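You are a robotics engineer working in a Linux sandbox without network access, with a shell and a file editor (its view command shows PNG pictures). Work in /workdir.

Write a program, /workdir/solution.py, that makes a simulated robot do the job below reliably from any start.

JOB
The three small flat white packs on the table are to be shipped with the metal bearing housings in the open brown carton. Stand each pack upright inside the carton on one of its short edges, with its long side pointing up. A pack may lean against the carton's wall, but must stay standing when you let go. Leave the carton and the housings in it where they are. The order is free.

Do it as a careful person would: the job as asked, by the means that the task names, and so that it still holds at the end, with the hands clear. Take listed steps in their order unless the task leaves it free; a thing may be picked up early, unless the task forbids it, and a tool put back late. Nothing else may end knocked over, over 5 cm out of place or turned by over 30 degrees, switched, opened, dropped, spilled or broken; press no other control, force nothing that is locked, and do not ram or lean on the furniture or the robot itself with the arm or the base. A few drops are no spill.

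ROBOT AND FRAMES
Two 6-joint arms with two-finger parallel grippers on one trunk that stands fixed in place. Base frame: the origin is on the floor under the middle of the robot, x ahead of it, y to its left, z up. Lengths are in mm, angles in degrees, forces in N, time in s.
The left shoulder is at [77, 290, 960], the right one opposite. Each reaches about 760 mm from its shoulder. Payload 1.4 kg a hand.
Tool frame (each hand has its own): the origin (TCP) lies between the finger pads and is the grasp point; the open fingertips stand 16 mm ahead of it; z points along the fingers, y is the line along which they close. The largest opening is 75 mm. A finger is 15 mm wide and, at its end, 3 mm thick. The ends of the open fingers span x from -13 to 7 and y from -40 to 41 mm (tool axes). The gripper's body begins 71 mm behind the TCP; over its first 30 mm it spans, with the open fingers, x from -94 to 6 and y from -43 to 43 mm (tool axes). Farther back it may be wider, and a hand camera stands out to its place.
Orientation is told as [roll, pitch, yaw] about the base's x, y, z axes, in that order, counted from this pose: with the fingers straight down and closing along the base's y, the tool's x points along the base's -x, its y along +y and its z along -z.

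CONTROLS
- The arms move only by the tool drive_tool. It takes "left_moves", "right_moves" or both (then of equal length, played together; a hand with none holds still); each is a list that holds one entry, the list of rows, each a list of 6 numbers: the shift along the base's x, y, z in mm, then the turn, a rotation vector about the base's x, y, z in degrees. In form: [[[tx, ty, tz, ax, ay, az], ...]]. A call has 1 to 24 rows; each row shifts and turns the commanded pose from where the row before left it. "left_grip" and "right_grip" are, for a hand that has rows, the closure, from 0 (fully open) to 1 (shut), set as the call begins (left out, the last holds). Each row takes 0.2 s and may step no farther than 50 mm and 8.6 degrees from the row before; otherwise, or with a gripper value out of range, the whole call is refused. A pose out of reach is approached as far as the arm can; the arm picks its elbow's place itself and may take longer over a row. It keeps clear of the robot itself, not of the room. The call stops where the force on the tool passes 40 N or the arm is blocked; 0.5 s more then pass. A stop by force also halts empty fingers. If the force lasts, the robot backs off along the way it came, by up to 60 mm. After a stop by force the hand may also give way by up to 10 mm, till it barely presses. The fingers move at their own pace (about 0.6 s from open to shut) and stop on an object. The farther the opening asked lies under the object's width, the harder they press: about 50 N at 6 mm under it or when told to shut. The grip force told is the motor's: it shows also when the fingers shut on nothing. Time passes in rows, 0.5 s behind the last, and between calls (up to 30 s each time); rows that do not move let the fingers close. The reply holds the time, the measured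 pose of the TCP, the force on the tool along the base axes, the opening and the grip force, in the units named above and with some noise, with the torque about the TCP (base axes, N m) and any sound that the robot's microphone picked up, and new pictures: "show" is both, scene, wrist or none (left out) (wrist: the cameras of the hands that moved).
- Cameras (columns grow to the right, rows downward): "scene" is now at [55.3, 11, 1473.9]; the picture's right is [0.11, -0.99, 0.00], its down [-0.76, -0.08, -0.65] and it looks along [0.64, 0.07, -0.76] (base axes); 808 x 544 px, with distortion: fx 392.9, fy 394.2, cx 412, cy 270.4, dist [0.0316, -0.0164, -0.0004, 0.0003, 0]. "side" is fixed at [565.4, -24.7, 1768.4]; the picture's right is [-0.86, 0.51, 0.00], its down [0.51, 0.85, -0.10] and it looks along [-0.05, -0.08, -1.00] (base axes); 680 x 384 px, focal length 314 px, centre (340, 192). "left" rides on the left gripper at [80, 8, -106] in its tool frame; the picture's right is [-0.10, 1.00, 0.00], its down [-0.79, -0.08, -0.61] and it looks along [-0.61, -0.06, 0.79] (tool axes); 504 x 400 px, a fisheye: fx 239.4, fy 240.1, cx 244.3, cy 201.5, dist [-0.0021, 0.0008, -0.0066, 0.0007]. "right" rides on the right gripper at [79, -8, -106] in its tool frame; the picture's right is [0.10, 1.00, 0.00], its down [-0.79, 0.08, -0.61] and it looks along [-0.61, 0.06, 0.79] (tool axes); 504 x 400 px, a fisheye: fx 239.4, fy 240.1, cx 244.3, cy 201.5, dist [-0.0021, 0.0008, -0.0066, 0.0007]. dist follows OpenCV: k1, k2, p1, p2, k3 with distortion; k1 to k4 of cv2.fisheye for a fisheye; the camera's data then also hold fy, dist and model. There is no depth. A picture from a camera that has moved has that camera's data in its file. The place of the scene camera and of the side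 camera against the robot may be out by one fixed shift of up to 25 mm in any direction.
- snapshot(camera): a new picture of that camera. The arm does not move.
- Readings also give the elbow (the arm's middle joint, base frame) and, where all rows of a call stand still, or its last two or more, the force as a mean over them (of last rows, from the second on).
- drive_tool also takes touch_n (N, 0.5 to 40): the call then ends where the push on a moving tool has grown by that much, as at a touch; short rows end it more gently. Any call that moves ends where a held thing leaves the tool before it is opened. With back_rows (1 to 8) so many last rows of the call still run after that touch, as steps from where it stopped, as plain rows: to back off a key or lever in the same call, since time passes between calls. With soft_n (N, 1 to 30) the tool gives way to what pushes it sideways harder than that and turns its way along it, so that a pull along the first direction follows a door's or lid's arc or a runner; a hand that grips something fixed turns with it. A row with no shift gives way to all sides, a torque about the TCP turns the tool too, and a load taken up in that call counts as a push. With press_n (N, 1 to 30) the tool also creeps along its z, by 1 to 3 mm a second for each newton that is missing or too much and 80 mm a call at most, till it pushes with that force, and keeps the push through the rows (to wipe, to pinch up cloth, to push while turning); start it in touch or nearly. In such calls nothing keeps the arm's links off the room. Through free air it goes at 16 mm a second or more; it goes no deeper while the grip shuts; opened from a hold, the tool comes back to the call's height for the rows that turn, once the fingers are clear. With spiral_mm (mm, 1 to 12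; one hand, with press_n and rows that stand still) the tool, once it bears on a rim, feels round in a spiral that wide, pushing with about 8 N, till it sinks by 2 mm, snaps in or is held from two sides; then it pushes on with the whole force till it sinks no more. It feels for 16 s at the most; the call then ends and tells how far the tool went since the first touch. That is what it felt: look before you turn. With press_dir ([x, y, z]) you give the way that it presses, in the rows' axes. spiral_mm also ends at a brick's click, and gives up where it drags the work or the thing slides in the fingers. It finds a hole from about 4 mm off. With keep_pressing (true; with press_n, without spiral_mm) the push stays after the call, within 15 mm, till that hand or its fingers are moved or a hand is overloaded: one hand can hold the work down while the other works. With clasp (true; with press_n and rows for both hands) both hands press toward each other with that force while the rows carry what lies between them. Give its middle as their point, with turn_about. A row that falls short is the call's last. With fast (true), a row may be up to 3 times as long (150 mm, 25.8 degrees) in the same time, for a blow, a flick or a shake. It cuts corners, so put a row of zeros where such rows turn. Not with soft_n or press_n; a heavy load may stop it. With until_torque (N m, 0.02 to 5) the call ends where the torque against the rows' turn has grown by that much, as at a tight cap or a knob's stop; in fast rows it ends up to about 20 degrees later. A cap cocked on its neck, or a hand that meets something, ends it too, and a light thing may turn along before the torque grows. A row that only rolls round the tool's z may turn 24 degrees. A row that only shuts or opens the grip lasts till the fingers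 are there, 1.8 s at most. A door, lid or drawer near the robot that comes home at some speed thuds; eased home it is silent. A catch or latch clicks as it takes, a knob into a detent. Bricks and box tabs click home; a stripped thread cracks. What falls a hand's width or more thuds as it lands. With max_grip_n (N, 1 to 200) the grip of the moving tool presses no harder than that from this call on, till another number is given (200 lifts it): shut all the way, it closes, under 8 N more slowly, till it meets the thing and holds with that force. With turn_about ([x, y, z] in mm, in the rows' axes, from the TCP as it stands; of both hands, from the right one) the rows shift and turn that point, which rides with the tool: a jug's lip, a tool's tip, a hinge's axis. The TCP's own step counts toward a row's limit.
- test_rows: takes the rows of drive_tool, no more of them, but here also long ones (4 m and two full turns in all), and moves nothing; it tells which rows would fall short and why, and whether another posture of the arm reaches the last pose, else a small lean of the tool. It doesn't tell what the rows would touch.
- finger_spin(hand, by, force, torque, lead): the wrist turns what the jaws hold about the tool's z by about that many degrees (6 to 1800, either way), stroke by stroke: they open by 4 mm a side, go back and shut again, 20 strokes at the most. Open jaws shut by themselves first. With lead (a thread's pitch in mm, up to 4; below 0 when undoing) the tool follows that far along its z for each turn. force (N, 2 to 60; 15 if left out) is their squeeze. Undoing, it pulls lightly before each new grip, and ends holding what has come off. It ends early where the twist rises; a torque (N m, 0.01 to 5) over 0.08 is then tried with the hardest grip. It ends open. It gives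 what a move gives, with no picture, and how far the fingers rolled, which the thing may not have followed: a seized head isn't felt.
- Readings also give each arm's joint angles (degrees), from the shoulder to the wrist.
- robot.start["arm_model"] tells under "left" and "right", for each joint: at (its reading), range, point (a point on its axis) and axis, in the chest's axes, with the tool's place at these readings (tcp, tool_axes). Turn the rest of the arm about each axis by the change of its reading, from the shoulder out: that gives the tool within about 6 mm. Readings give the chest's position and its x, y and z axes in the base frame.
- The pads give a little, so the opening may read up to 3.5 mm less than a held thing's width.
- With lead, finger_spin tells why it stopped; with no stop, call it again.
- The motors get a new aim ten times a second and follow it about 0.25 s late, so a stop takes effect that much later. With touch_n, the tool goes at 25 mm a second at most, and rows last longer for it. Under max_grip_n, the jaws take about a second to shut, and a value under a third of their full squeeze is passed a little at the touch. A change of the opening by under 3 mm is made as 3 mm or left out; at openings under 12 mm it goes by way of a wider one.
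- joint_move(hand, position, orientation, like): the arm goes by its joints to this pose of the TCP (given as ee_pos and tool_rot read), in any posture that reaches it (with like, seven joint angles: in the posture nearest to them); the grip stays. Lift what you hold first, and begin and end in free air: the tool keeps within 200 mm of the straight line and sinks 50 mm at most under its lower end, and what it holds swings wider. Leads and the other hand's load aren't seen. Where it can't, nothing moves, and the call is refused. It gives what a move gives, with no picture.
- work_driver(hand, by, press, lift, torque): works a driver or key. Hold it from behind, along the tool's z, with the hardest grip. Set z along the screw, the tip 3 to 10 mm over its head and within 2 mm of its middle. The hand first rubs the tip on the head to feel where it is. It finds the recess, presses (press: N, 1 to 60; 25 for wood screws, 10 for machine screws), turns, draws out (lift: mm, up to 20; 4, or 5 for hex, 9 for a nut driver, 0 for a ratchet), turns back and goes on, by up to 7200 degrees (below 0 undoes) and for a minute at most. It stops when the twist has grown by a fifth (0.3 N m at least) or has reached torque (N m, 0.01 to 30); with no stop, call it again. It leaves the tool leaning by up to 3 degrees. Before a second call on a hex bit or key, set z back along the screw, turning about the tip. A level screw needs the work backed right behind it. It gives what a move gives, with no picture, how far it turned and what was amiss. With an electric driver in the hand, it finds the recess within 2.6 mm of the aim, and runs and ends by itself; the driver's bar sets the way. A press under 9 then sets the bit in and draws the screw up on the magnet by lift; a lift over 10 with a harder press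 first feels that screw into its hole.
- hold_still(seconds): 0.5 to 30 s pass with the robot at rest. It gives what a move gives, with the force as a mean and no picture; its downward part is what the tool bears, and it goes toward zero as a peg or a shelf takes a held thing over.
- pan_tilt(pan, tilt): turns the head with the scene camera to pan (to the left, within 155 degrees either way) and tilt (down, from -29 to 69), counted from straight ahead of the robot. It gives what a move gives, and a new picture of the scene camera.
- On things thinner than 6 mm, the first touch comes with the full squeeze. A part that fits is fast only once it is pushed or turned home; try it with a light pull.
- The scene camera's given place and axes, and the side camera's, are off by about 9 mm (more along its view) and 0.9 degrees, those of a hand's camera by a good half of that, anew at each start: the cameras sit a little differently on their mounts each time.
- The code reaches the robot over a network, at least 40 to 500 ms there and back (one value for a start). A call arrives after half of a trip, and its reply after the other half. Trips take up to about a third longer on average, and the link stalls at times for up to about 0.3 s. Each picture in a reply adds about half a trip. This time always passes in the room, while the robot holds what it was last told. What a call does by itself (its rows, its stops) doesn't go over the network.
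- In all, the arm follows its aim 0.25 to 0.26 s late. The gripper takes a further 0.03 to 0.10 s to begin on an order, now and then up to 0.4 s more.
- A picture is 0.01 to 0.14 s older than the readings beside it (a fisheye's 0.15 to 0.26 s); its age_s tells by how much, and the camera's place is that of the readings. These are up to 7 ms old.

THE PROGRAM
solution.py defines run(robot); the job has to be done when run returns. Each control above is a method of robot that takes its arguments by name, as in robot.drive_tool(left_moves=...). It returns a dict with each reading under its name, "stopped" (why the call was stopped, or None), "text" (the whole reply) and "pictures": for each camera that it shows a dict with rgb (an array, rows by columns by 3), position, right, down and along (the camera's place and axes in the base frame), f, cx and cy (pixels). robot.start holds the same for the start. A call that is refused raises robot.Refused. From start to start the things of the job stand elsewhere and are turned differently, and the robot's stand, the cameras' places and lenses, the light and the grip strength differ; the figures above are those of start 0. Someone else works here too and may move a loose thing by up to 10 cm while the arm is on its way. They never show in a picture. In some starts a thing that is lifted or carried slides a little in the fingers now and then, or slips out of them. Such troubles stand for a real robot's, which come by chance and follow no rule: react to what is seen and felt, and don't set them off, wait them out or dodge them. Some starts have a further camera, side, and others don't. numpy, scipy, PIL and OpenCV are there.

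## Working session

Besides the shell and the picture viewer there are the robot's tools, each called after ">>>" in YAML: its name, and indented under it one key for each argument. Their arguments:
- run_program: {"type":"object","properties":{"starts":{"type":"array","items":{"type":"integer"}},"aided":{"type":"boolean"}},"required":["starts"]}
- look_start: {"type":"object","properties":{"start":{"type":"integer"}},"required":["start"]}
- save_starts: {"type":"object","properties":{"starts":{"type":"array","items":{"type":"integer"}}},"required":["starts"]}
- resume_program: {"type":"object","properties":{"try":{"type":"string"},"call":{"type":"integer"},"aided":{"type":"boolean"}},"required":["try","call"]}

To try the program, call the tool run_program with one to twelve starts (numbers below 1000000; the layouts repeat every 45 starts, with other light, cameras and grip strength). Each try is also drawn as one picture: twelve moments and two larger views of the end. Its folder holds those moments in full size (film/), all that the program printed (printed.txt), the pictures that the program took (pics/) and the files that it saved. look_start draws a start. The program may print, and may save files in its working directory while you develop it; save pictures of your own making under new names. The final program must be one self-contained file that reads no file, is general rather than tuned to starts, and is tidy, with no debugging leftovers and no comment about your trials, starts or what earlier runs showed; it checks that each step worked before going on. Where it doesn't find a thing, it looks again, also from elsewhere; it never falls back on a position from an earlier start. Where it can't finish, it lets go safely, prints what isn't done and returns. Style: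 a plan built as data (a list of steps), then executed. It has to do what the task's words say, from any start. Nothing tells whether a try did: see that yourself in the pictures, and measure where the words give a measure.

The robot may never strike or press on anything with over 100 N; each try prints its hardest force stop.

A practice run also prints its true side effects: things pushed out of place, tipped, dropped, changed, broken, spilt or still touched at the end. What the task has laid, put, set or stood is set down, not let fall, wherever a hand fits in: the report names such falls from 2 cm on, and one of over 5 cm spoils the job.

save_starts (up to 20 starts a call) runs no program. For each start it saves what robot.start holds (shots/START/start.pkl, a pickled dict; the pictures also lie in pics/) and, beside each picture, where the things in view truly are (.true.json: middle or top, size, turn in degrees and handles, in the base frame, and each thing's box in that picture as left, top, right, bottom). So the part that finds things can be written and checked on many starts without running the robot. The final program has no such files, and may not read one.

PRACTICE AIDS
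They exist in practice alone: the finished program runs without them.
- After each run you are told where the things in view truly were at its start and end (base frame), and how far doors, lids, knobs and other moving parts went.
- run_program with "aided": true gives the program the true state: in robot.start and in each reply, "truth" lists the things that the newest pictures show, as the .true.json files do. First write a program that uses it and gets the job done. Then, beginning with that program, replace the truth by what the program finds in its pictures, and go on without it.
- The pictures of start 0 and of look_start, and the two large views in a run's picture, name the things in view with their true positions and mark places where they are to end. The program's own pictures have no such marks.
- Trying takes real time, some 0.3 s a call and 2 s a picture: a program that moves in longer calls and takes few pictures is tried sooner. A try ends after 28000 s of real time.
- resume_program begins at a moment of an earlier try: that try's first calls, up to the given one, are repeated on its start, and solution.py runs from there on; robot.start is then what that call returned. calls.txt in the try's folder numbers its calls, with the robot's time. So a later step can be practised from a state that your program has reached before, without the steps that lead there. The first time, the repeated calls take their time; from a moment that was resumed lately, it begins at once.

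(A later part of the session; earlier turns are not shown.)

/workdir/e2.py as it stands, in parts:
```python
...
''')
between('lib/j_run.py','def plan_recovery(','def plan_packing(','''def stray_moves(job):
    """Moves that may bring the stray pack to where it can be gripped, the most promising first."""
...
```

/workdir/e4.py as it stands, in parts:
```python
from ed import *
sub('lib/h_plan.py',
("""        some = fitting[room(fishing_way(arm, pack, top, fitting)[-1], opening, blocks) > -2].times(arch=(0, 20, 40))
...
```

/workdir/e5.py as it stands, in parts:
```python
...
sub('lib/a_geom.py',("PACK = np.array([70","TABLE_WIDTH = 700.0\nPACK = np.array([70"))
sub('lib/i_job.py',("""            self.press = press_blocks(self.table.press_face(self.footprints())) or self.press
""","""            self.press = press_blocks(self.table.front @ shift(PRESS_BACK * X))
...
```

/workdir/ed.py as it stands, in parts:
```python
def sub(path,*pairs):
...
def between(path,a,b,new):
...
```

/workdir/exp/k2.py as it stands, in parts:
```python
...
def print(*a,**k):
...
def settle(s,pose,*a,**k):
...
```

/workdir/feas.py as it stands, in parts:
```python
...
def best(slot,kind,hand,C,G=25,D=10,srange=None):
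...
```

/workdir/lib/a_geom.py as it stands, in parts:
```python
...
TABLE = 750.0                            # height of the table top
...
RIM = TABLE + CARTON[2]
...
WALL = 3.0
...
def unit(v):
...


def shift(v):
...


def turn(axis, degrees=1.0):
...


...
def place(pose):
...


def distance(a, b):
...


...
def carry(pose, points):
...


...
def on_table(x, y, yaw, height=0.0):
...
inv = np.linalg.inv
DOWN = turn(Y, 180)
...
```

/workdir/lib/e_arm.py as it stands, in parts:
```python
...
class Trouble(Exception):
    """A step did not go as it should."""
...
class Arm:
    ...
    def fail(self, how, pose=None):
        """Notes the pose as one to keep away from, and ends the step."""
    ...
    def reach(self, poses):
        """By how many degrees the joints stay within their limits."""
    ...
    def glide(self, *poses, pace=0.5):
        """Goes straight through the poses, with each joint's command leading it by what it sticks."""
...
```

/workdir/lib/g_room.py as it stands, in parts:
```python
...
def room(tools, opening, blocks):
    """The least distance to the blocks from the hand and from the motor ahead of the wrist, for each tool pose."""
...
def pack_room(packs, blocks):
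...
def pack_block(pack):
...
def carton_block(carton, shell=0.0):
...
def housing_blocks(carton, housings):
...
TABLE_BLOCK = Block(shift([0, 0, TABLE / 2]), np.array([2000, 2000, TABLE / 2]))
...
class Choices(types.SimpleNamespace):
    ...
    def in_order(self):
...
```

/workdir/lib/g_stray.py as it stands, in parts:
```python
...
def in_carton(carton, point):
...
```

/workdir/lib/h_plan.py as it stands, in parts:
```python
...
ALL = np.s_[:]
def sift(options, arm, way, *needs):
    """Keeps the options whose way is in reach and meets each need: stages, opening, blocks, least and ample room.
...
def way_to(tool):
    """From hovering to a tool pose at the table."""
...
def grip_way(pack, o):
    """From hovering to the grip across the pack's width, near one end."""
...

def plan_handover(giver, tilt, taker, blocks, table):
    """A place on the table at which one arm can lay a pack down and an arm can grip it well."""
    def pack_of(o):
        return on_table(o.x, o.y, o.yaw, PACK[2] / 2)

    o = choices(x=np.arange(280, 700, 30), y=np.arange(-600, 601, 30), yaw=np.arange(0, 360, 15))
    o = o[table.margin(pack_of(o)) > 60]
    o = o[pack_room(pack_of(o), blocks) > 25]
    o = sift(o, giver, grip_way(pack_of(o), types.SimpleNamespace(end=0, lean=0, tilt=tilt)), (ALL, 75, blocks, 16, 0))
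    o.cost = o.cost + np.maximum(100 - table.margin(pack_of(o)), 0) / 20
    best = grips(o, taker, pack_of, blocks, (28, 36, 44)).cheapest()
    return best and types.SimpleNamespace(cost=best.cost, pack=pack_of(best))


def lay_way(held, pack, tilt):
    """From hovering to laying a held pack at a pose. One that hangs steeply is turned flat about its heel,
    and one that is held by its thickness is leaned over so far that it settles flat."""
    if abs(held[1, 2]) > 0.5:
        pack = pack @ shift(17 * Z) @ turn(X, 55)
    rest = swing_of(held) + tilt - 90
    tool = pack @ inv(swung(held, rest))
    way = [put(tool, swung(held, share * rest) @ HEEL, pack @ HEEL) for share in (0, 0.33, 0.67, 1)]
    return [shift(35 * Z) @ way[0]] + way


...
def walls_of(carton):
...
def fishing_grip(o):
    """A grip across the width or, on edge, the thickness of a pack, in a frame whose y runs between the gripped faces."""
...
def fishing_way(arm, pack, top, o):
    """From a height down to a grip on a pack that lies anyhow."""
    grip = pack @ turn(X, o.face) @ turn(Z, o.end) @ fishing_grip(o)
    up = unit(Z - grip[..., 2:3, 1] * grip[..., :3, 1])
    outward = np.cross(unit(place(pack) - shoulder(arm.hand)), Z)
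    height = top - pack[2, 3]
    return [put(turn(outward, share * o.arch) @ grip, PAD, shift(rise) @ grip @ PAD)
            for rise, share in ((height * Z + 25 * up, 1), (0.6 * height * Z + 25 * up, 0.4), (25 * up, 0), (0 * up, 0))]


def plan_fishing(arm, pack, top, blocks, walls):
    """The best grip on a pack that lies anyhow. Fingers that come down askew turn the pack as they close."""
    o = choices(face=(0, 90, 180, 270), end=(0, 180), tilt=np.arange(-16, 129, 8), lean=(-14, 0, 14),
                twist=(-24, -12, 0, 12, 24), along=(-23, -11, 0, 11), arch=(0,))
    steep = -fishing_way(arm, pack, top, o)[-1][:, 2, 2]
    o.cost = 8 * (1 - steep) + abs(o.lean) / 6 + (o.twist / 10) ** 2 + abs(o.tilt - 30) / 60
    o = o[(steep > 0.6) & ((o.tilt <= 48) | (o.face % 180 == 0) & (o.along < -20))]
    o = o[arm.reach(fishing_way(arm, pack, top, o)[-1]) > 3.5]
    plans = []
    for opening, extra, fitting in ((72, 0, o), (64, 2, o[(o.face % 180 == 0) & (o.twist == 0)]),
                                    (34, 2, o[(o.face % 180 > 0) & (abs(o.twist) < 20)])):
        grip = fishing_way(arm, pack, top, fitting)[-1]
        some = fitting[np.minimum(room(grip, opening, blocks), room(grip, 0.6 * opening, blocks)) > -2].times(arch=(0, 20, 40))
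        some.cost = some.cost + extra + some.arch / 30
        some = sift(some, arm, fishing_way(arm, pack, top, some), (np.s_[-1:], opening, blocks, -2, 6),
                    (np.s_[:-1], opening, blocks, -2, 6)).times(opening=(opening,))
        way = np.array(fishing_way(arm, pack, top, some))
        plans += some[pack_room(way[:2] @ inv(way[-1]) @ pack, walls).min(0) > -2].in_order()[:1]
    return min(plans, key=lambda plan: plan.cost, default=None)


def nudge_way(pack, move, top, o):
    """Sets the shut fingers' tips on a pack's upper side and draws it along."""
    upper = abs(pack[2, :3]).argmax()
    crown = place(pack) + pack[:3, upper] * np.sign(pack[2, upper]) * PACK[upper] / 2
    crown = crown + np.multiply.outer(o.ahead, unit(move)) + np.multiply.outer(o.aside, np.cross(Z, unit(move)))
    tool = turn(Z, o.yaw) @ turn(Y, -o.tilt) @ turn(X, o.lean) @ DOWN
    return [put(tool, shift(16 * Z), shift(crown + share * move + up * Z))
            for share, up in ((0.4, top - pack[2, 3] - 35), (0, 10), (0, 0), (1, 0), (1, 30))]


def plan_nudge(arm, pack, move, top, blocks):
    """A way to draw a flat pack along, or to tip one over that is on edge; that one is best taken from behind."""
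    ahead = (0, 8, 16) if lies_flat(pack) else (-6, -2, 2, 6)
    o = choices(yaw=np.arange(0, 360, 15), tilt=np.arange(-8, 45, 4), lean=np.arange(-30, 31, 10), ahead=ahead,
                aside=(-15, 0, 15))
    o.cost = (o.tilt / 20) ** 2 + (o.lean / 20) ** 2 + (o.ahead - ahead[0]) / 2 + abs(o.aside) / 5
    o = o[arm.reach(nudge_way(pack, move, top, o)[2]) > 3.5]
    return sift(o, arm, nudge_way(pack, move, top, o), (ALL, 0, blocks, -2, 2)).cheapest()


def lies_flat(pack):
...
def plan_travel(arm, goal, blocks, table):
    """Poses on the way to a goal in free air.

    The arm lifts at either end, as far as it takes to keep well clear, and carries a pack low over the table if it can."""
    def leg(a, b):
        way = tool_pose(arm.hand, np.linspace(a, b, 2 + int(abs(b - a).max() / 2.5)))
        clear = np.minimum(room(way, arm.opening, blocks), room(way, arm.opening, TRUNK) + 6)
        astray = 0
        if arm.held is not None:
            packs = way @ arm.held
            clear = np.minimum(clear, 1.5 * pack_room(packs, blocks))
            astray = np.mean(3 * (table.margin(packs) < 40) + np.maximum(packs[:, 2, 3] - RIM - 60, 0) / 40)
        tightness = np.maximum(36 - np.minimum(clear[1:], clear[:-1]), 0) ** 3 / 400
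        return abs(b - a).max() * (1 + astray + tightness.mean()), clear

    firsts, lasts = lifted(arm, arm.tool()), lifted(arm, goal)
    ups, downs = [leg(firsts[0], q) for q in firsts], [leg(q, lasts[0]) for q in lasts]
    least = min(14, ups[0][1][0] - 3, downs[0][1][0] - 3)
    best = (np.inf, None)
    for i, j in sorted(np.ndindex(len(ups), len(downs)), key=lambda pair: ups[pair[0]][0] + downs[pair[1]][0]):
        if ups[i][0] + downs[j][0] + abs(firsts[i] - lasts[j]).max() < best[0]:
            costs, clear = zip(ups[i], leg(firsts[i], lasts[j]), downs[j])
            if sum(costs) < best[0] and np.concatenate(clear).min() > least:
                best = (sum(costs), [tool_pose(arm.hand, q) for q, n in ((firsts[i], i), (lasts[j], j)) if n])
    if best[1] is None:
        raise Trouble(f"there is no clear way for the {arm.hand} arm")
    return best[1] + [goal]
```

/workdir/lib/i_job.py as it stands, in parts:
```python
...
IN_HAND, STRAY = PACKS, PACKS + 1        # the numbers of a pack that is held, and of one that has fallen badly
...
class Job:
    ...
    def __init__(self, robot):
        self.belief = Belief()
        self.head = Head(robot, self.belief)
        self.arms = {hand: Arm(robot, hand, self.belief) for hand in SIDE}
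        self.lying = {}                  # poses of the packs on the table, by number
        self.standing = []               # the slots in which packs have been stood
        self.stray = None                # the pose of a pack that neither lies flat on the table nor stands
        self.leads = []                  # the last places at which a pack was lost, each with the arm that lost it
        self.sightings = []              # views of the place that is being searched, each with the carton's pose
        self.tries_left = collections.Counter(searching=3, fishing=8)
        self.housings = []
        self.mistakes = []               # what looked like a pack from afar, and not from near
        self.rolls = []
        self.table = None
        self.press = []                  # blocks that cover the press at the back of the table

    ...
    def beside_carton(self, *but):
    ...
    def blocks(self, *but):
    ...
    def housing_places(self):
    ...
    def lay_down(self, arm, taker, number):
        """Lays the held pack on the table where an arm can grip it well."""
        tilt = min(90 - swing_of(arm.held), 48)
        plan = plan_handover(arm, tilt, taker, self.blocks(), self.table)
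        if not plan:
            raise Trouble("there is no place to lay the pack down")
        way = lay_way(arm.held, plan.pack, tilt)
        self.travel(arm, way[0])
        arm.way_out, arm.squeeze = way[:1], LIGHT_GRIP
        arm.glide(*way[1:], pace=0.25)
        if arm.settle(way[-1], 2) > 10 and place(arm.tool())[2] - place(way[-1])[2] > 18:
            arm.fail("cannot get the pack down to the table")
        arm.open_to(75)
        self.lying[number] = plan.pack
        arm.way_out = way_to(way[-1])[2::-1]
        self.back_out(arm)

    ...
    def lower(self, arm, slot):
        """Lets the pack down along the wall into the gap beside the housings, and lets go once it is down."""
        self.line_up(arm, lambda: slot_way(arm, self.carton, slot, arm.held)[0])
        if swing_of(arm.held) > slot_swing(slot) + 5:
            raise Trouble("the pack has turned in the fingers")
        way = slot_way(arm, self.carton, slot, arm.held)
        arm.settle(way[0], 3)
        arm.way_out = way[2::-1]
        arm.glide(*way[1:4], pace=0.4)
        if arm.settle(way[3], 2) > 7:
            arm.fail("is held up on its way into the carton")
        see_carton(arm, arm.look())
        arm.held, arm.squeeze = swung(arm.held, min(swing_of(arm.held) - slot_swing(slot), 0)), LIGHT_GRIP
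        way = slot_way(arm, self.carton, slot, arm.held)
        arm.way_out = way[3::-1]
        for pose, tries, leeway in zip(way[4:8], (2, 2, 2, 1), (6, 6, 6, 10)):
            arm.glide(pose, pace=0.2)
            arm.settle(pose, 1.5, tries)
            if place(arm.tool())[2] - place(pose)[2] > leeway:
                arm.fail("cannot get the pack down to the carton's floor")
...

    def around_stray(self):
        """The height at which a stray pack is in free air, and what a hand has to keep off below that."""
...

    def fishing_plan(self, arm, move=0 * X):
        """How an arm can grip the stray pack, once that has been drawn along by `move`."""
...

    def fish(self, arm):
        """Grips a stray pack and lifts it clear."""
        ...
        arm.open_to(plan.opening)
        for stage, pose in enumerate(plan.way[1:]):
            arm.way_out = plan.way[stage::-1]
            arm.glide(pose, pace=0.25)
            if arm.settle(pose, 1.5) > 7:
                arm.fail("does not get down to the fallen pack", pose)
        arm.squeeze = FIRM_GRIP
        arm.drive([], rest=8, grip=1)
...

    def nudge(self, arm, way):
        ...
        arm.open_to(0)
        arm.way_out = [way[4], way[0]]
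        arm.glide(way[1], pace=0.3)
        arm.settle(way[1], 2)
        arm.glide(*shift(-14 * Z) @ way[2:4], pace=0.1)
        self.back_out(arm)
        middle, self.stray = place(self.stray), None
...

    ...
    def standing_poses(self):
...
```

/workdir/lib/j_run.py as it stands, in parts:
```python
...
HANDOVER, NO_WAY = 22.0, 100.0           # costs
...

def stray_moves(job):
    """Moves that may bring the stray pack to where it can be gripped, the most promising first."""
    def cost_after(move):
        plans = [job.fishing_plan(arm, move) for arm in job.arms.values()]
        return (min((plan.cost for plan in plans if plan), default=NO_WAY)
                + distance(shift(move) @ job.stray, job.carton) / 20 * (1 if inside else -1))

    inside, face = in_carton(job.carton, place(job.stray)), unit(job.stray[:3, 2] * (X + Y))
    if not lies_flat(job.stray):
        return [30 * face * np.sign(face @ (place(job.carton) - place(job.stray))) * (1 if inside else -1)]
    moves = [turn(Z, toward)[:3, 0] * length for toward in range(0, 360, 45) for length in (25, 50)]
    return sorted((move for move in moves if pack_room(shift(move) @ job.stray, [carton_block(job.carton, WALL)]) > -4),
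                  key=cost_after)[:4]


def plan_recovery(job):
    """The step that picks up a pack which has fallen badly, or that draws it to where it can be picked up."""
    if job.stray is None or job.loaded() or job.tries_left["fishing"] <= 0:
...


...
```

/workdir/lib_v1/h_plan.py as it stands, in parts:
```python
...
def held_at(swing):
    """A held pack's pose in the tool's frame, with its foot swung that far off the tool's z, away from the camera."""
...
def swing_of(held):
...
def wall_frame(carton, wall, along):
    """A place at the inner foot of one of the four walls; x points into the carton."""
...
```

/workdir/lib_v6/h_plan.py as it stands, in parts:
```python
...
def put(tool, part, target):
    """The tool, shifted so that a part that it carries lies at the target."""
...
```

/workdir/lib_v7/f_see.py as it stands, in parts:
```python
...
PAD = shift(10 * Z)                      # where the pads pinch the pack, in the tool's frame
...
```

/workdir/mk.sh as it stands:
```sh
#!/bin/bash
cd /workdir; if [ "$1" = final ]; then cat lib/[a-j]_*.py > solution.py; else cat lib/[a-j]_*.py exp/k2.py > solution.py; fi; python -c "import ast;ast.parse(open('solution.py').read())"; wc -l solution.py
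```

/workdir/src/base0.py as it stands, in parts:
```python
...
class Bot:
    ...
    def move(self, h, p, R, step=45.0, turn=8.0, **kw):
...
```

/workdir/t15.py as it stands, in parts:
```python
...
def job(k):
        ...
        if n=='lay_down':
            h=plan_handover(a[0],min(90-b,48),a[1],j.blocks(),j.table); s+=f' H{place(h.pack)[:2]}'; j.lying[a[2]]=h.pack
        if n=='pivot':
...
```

```bash
cd /workdir && cat > e7.py <<'E'
from ed import *
sub('lib/h_plan.py',
("""    height = top - pack[2, 3]
    return [put(turn(outward, share * o.arch) @ grip, PAD, shift(rise) @ grip @ PAD)
            for rise, share in ((height * Z + 25 * up, 1), (0.6 * height * Z + 25 * up, 0.4), (25 * up, 0), (0 * up, 0))]
""","""    return [put(turn(outward, share ** 2 * o.arch) @ grip, PAD, shift(share * (top - pack[2, 3]) * Z + 22 * up) @ grip @ PAD)
            for share in np.linspace(1, 0, 7)] + [grip]
"""),
("pack_room(way[:2] @ inv(way[-1]) @ pack, walls)","pack_room(way[:5] @ inv(way[-1]) @ pack, walls)"),
("""            for share, up in ((0.4, top - pack[2, 3] - 35), (0, 10), (0, 0), (1, 0), (1, 30))]
""","""            for share, up in ((0.4, high), (0.25, 0.7 * high), (0.1, 0.4 * high), (0, 10), (0, 0), (1, 0), (1, 25),
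                              (0.7, 0.7 * high), (0.4, high))]
"""),
("""    tool = turn(Z, o.yaw) @ turn(Y, -o.tilt) @ turn(X, o.lean) @ DOWN
""","""    tool, high = turn(Z, o.yaw) @ turn(Y, -o.tilt) @ turn(X, o.lean) @ DOWN, top - pack[2, 3] - 35
"""),
("arm.reach(nudge_way(pack, move, top, o)[2])","arm.reach(nudge_way(pack, move, top, o)[4])"),
("def plan_handover(giver, tilt, taker, blocks, table):","def plan_handover(giver, taker, blocks, table):"),
("""    o = sift(o, giver, grip_way(pack_of(o), types.SimpleNamespace(end=0, lean=0, tilt=tilt)), (ALL, 75, blocks, 16, 0))
""","""    way = lay_way(giver.held, pack_of(o))
    o = sift(o, giver, way + way_to(way[-1])[:2], (ALL, 75, blocks, 16, 0))
"""),
("def lay_way(held, pack, tilt):","def lay_way(held, pack):"),
("    rest = swing_of(held) + tilt - 90\n","    rest = min(swing_of(held) - 42, 0)\n"),
("""    if best[1] is None:
        raise Trouble(f"there is no clear way for the {arm.hand} arm")
""","""    if best[1] is None:
        arm.fail("has no clear way", goal)
"""))
sub('lib/i_job.py',
("""        tilt = min(90 - swing_of(arm.held), 48)
        plan = plan_handover(arm, tilt, taker, self.blocks(), self.table)
""","""        plan = plan_handover(arm, taker, self.blocks(), self.table)
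"""),
("way = lay_way(arm.held, plan.pack, tilt)","way = lay_way(arm.held, plan.pack)"),
("""        for stage, pose in enumerate(plan.way[1:]):
            arm.way_out = plan.way[stage::-1]
            arm.glide(pose, pace=0.25)
            if arm.settle(pose, 1.5) > 7:
                arm.fail("does not get down to the fallen pack", pose)
""","""        for start, end in ((0, 3), (3, 6), (6, 7)):
            arm.way_out = plan.way[start::-1]
            arm.glide(*plan.way[start + 1:end + 1], pace=0.25)
            if arm.settle(plan.way[end], 1.5) > 7:
                arm.fail("does not get down to the fallen pack", plan.way[end])
"""),
("""        arm.way_out = [way[4], way[0]]
        arm.glide(way[1], pace=0.3)
        arm.settle(way[1], 2)
        arm.glide(*shift(-14 * Z) @ way[2:4], pace=0.1)
""","""        arm.way_out = way[2::-1]
        arm.glide(*way[1:4], pace=0.3)
        if arm.settle(way[3], 2) > 8:
            arm.fail("does not get down to the fallen pack", way[3])
        arm.way_out = way[6:]
        arm.glide(*shift(-14 * Z) @ way[4:6], pace=0.1)
"""),
("searching=3, fishing=8","searching=3, fishing=12"))
between('lib/j_run.py','def stray_moves(','def plan_recovery(','''def stray_moves(job):
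    """Moves that may bring the stray pack to where it can be gripped, the most promising first.

    A pack that leans on a housing with its foot in the gap is not drawn farther that way, as it would wedge."""
    def cost_after(move):
        plans = [job.fishing_plan(arm, move) for arm in job.arms.values()]
        return (min((plan.cost for plan in plans if plan), default=NO_WAY) + np.linalg.norm(move) / 15
                + distance(shift(move) @ pack, job.carton) / (20 if in_carton(job.carton, place(pack)) else -20))

    pack, flat = job.stray, lies_flat(job.stray)
    first, lean = unit(pack[:3, 0 if flat else 2] * (X + Y)), -pack[:3, 2] * pack[2, 2] * (pack[2, 3] < TABLE + 34)
    moves = [length * carry(turn(Z, angle), [first])[0] for angle in range(0, 360, 45 if flat else 90) for length in (28, 55)]
    return sorted((move for move in moves if lean @ unit(move) < 0.25
                   and pack_room(shift(move) @ pack, [carton_block(job.carton, WALL)]) > -1), key=cost_after)[:4]


''')
sub('t15.py',("h=plan_handover(a[0],min(90-b,48),a[1],j.blocks(),j.table);","a[0].held=held_at(b); h=plan_handover(a[0],a[1],j.blocks(),j.table); a[0].held=None;"))
E
python e7.py; cat > t70.py <<'E'
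from t15 import *
j=job(1); j.lying={}; C=j.carton
wr=plan_nudge
def plan_nudge2(arm,p,m,*a):
    r=wr(arm,p,m,*a); print('   move(c)',m@C[:3,:3],bool(r)); return r
import dev; dev.plan_nudge=plan_nudge2
for P in (wall_frame(C,1,50)@shift([10,0,25])@turn(Z,90)@turn(X,90),wall_frame(C,1,50)@shift([21,0,26])@turn(Y,28)@turn(Z,90)@turn(X,90), C@shift([70,0,38])@turn(Z,90), on_table(350,200,30,25)@turn(X,90)):
    j.stray=P; t=time.time(); p=plan_recovery(j); print([s.what for s in p],time.time()-t,[(m@C[:3,:3]).round()[:2] for m in stray_moves(j)])
    g=j.fishing_plan(j.arms['left'])
    if g:
        a=j.arms['left']; g.twist=g.lean=0; a.held=held=inv(fishing_grip(g))@turn(X,g.face%180)
        h=plan_handover(a,a,j.blocks(),j.table); w=np.array(lay_way(held,h.pack)); print(g.tilt,a.reach(w),room(w,75,[TABLE_BLOCK])); a.held=None
E
OMP_NUM_THREADS=1 python t70.py
```

```text
   move(c) [ -0. -28.   0.] False
   move(c) [ -0. -28.   0.] False
   move(c) [ 0. 55.  0.] True
   move(c) [ 0. 55.  0.] True
['draw the fallen pack into the open'] 33.49393653869629 [array([ -0., -28.]), array([ 0., 55.]), array([ 0., 28.]), array([ -0., -55.])]
['pick up the fallen pack'] 0.5017080307006836 [array([28., -0.]), array([-28.,   0.]), array([-55.,   0.]), array([55., -0.])]
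16 [26.6 24.3 24.3 24.3 24.3] [44.4  9.4  9.4  9.4  9.4]
   move(c) [-28.   0.   0.] True
   move(c) [-28.   0.   0.] True
['draw the fallen pack into the open'] 8.752571105957031 [array([-28.,   0.]), array([-55.,   0.]), array([-20., -20.]), array([-39.,  39.])]
['pick up the fallen pack'] 2.5971455574035645 [array([-4., 28.]), array([-8., 54.]), array([-28.,  -4.]), array([28.,  4.])]
8 [55.6 55.6 55.6 55.6 55.6] [45. 10. 10. 10. 10.]
```

```bash
cd /workdir && cat > e8.py <<'E'
from ed import *
sub('lib/j_run.py',("""    moves = [length * carry(turn(Z, angle), [first])[0] for angle in range(0, 360, 45 if flat else 90) for length in (28, 55)]
    return sorted((move for move in moves if lean @ unit(move) < 0.25
                   and pack_room(shift(move) @ pack, [carton_block(job.carton, WALL)]) > -1), key=cost_after)[:4]
""","""    moves = [length * carry(turn(Z, angle), [first])[0]
             for angle, length in (itertools.product(range(0, 360, 45), (28, 55)) if flat else zip(range(0, 360, 90), [28] * 4))]
    walls = job.walls_at(pack)
    return sorted((move for move in moves if lean @ unit(move) < 0.25
                   and pack_room(shift(np.outer((0.3, 0.6, 1), move)) @ pack, walls).min() > min(pack_room(pack, walls), 0) - 3),
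                  key=cost_after)[:4]
"""))
between('lib/i_job.py','    def around_stray(','    def fish(','''    def walls_at(self, pack):
        return walls_of(self.carton) if in_carton(self.carton, place(pack)) else [carton_block(self.carton)]

    def around_stray(self):
        """The height at which a stray pack is in free air, and what a hand has to keep off below that."""
        blocks = self.beside_carton(STRAY) + [TABLE_BLOCK] + self.walls_at(self.stray)
        if not in_carton(self.carton, place(self.stray)):
            return self.stray[2, 3] + 75, blocks
        standing = [pack_block(pack) for pack in self.standing_poses()]
        return RIM + 30, blocks + standing + housing_blocks(self.carton, self.housing_places())

    def fishing_plan(self, arm, move=0 * X):
        """How an arm can grip the stray pack, once that has been drawn along by `move`."""
        top, blocks = self.around_stray()
        plan = plan_fishing(arm, shift(move) @ self.stray, top, blocks, self.walls_at(self.stray))
        if plan:
            plan.way = fishing_way(arm, self.stray, top, plan)
        return plan

''')
sub('lib/h_plan.py',("top - pack[2, 3] - 35\n","top - pack[2, 3] - 15\n"),
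("walls).min(0) > -2].in_order()","walls).min(0) > min(pack_room(pack, walls), 0) - 2].in_order()"))
E
python e8.py; export OMP_NUM_THREADS=1; python t70.py > v/o1.txt & python t68.py gap 0 1 3 6 7 10 > v/o2.txt; wait; cat v/o1.txt v/o2.txt; python t15.py 1 2 10 23 25
```

```text
   move(c) [ 0. 28.  0.] True
   move(c) [ 0. 28.  0.] True
['draw the fallen pack into the open'] 17.2158260345459 [array([ 0., 28.]), array([28., -0.])]
['pick up the fallen pack'] 0.48527073860168457 [array([28., -0.])]
16 [26.6 24.3 24.3 24.3 24.3] [44.4  9.4  9.4  9.4  9.4]
   move(c) [-28.   0.   0.] True
   move(c) [-28.   0.   0.] True
['draw the fallen pack into the open'] 7.4681174755096436 [array([-28.,   0.]), array([-55.,   0.]), array([-20., -20.]), array([-20.,  20.])]
['pick up the fallen pack'] 2.585332155227661 [array([-4., 28.]), array([-28.,  -4.]), array([28.,  4.]), array([  4., -28.])]
8 [55.6 55.6 55.6 55.6 55.6] [45. 10. 10. 10. 10.]
0 [642. -32. -19.]  0,0:- 2,0:- 1,-60:- 1,0:- 1,60:T 3,-60:T 3,0:T 3,60:- 1s
1 [520.  -7.  22.]  0,0:T 2,0:T 1,-60:T 1,0:T 1,60:T 3,-60:T 3,0:T 3,60:T 2s
3 [528.   6. -16.]  0,0:T 2,0:T 1,-60:T 1,0:T 1,60:T 3,-60:T 3,0:T 3,60:T 2s
6 [642.  24.  92.]  0,0:- 2,0:- 1,-60:T 1,0:t 1,60:t 3,-60:- 3,0:- 3,60:- 1s
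7 [623.  28. -23.]  0,0:- 2,0:- 1,-60:- 1,0:T 1,60:T 3,-60:T 3,0:T 3,60:- 1s
10 [578. -23.  32.]  0,0:T 2,0:T 1,-60:t 1,0:T 1,60:T 3,-60:T 3,0:T 3,60:- 2s
1 19s  Gl36 .P3 .L2 | Dl100 Gl44 .P1 .L3 | Dr120 Gr28 ..P5 .L1 | 3s
2 15s  Gr44 .P1 .L1 | .Gr44 ..P1 .L0 | Dl60 .Gl44 ..P2 .L1 | 2s
10 16s  Gr44 ..P1 .L2 | Gl44 .P4 ..L10d9t-24 | Gl44 .P3 .L13r11d16 | 2s
23 20s  Dr120 .Gr44 ..P0 .L2 | Dr80 .Gr40 ..P0 .L2 | Dr200s .Gr48 ..P0 .L1 | 5s
25 13s  Gr44 ..P0 .L1 | .Gr44 ..P0 .L1 | Gl44 ..P1 .L1 | 2s
```

```bash
cd /workdir && ./mk.sh
```

```text
2292 solution.py
```

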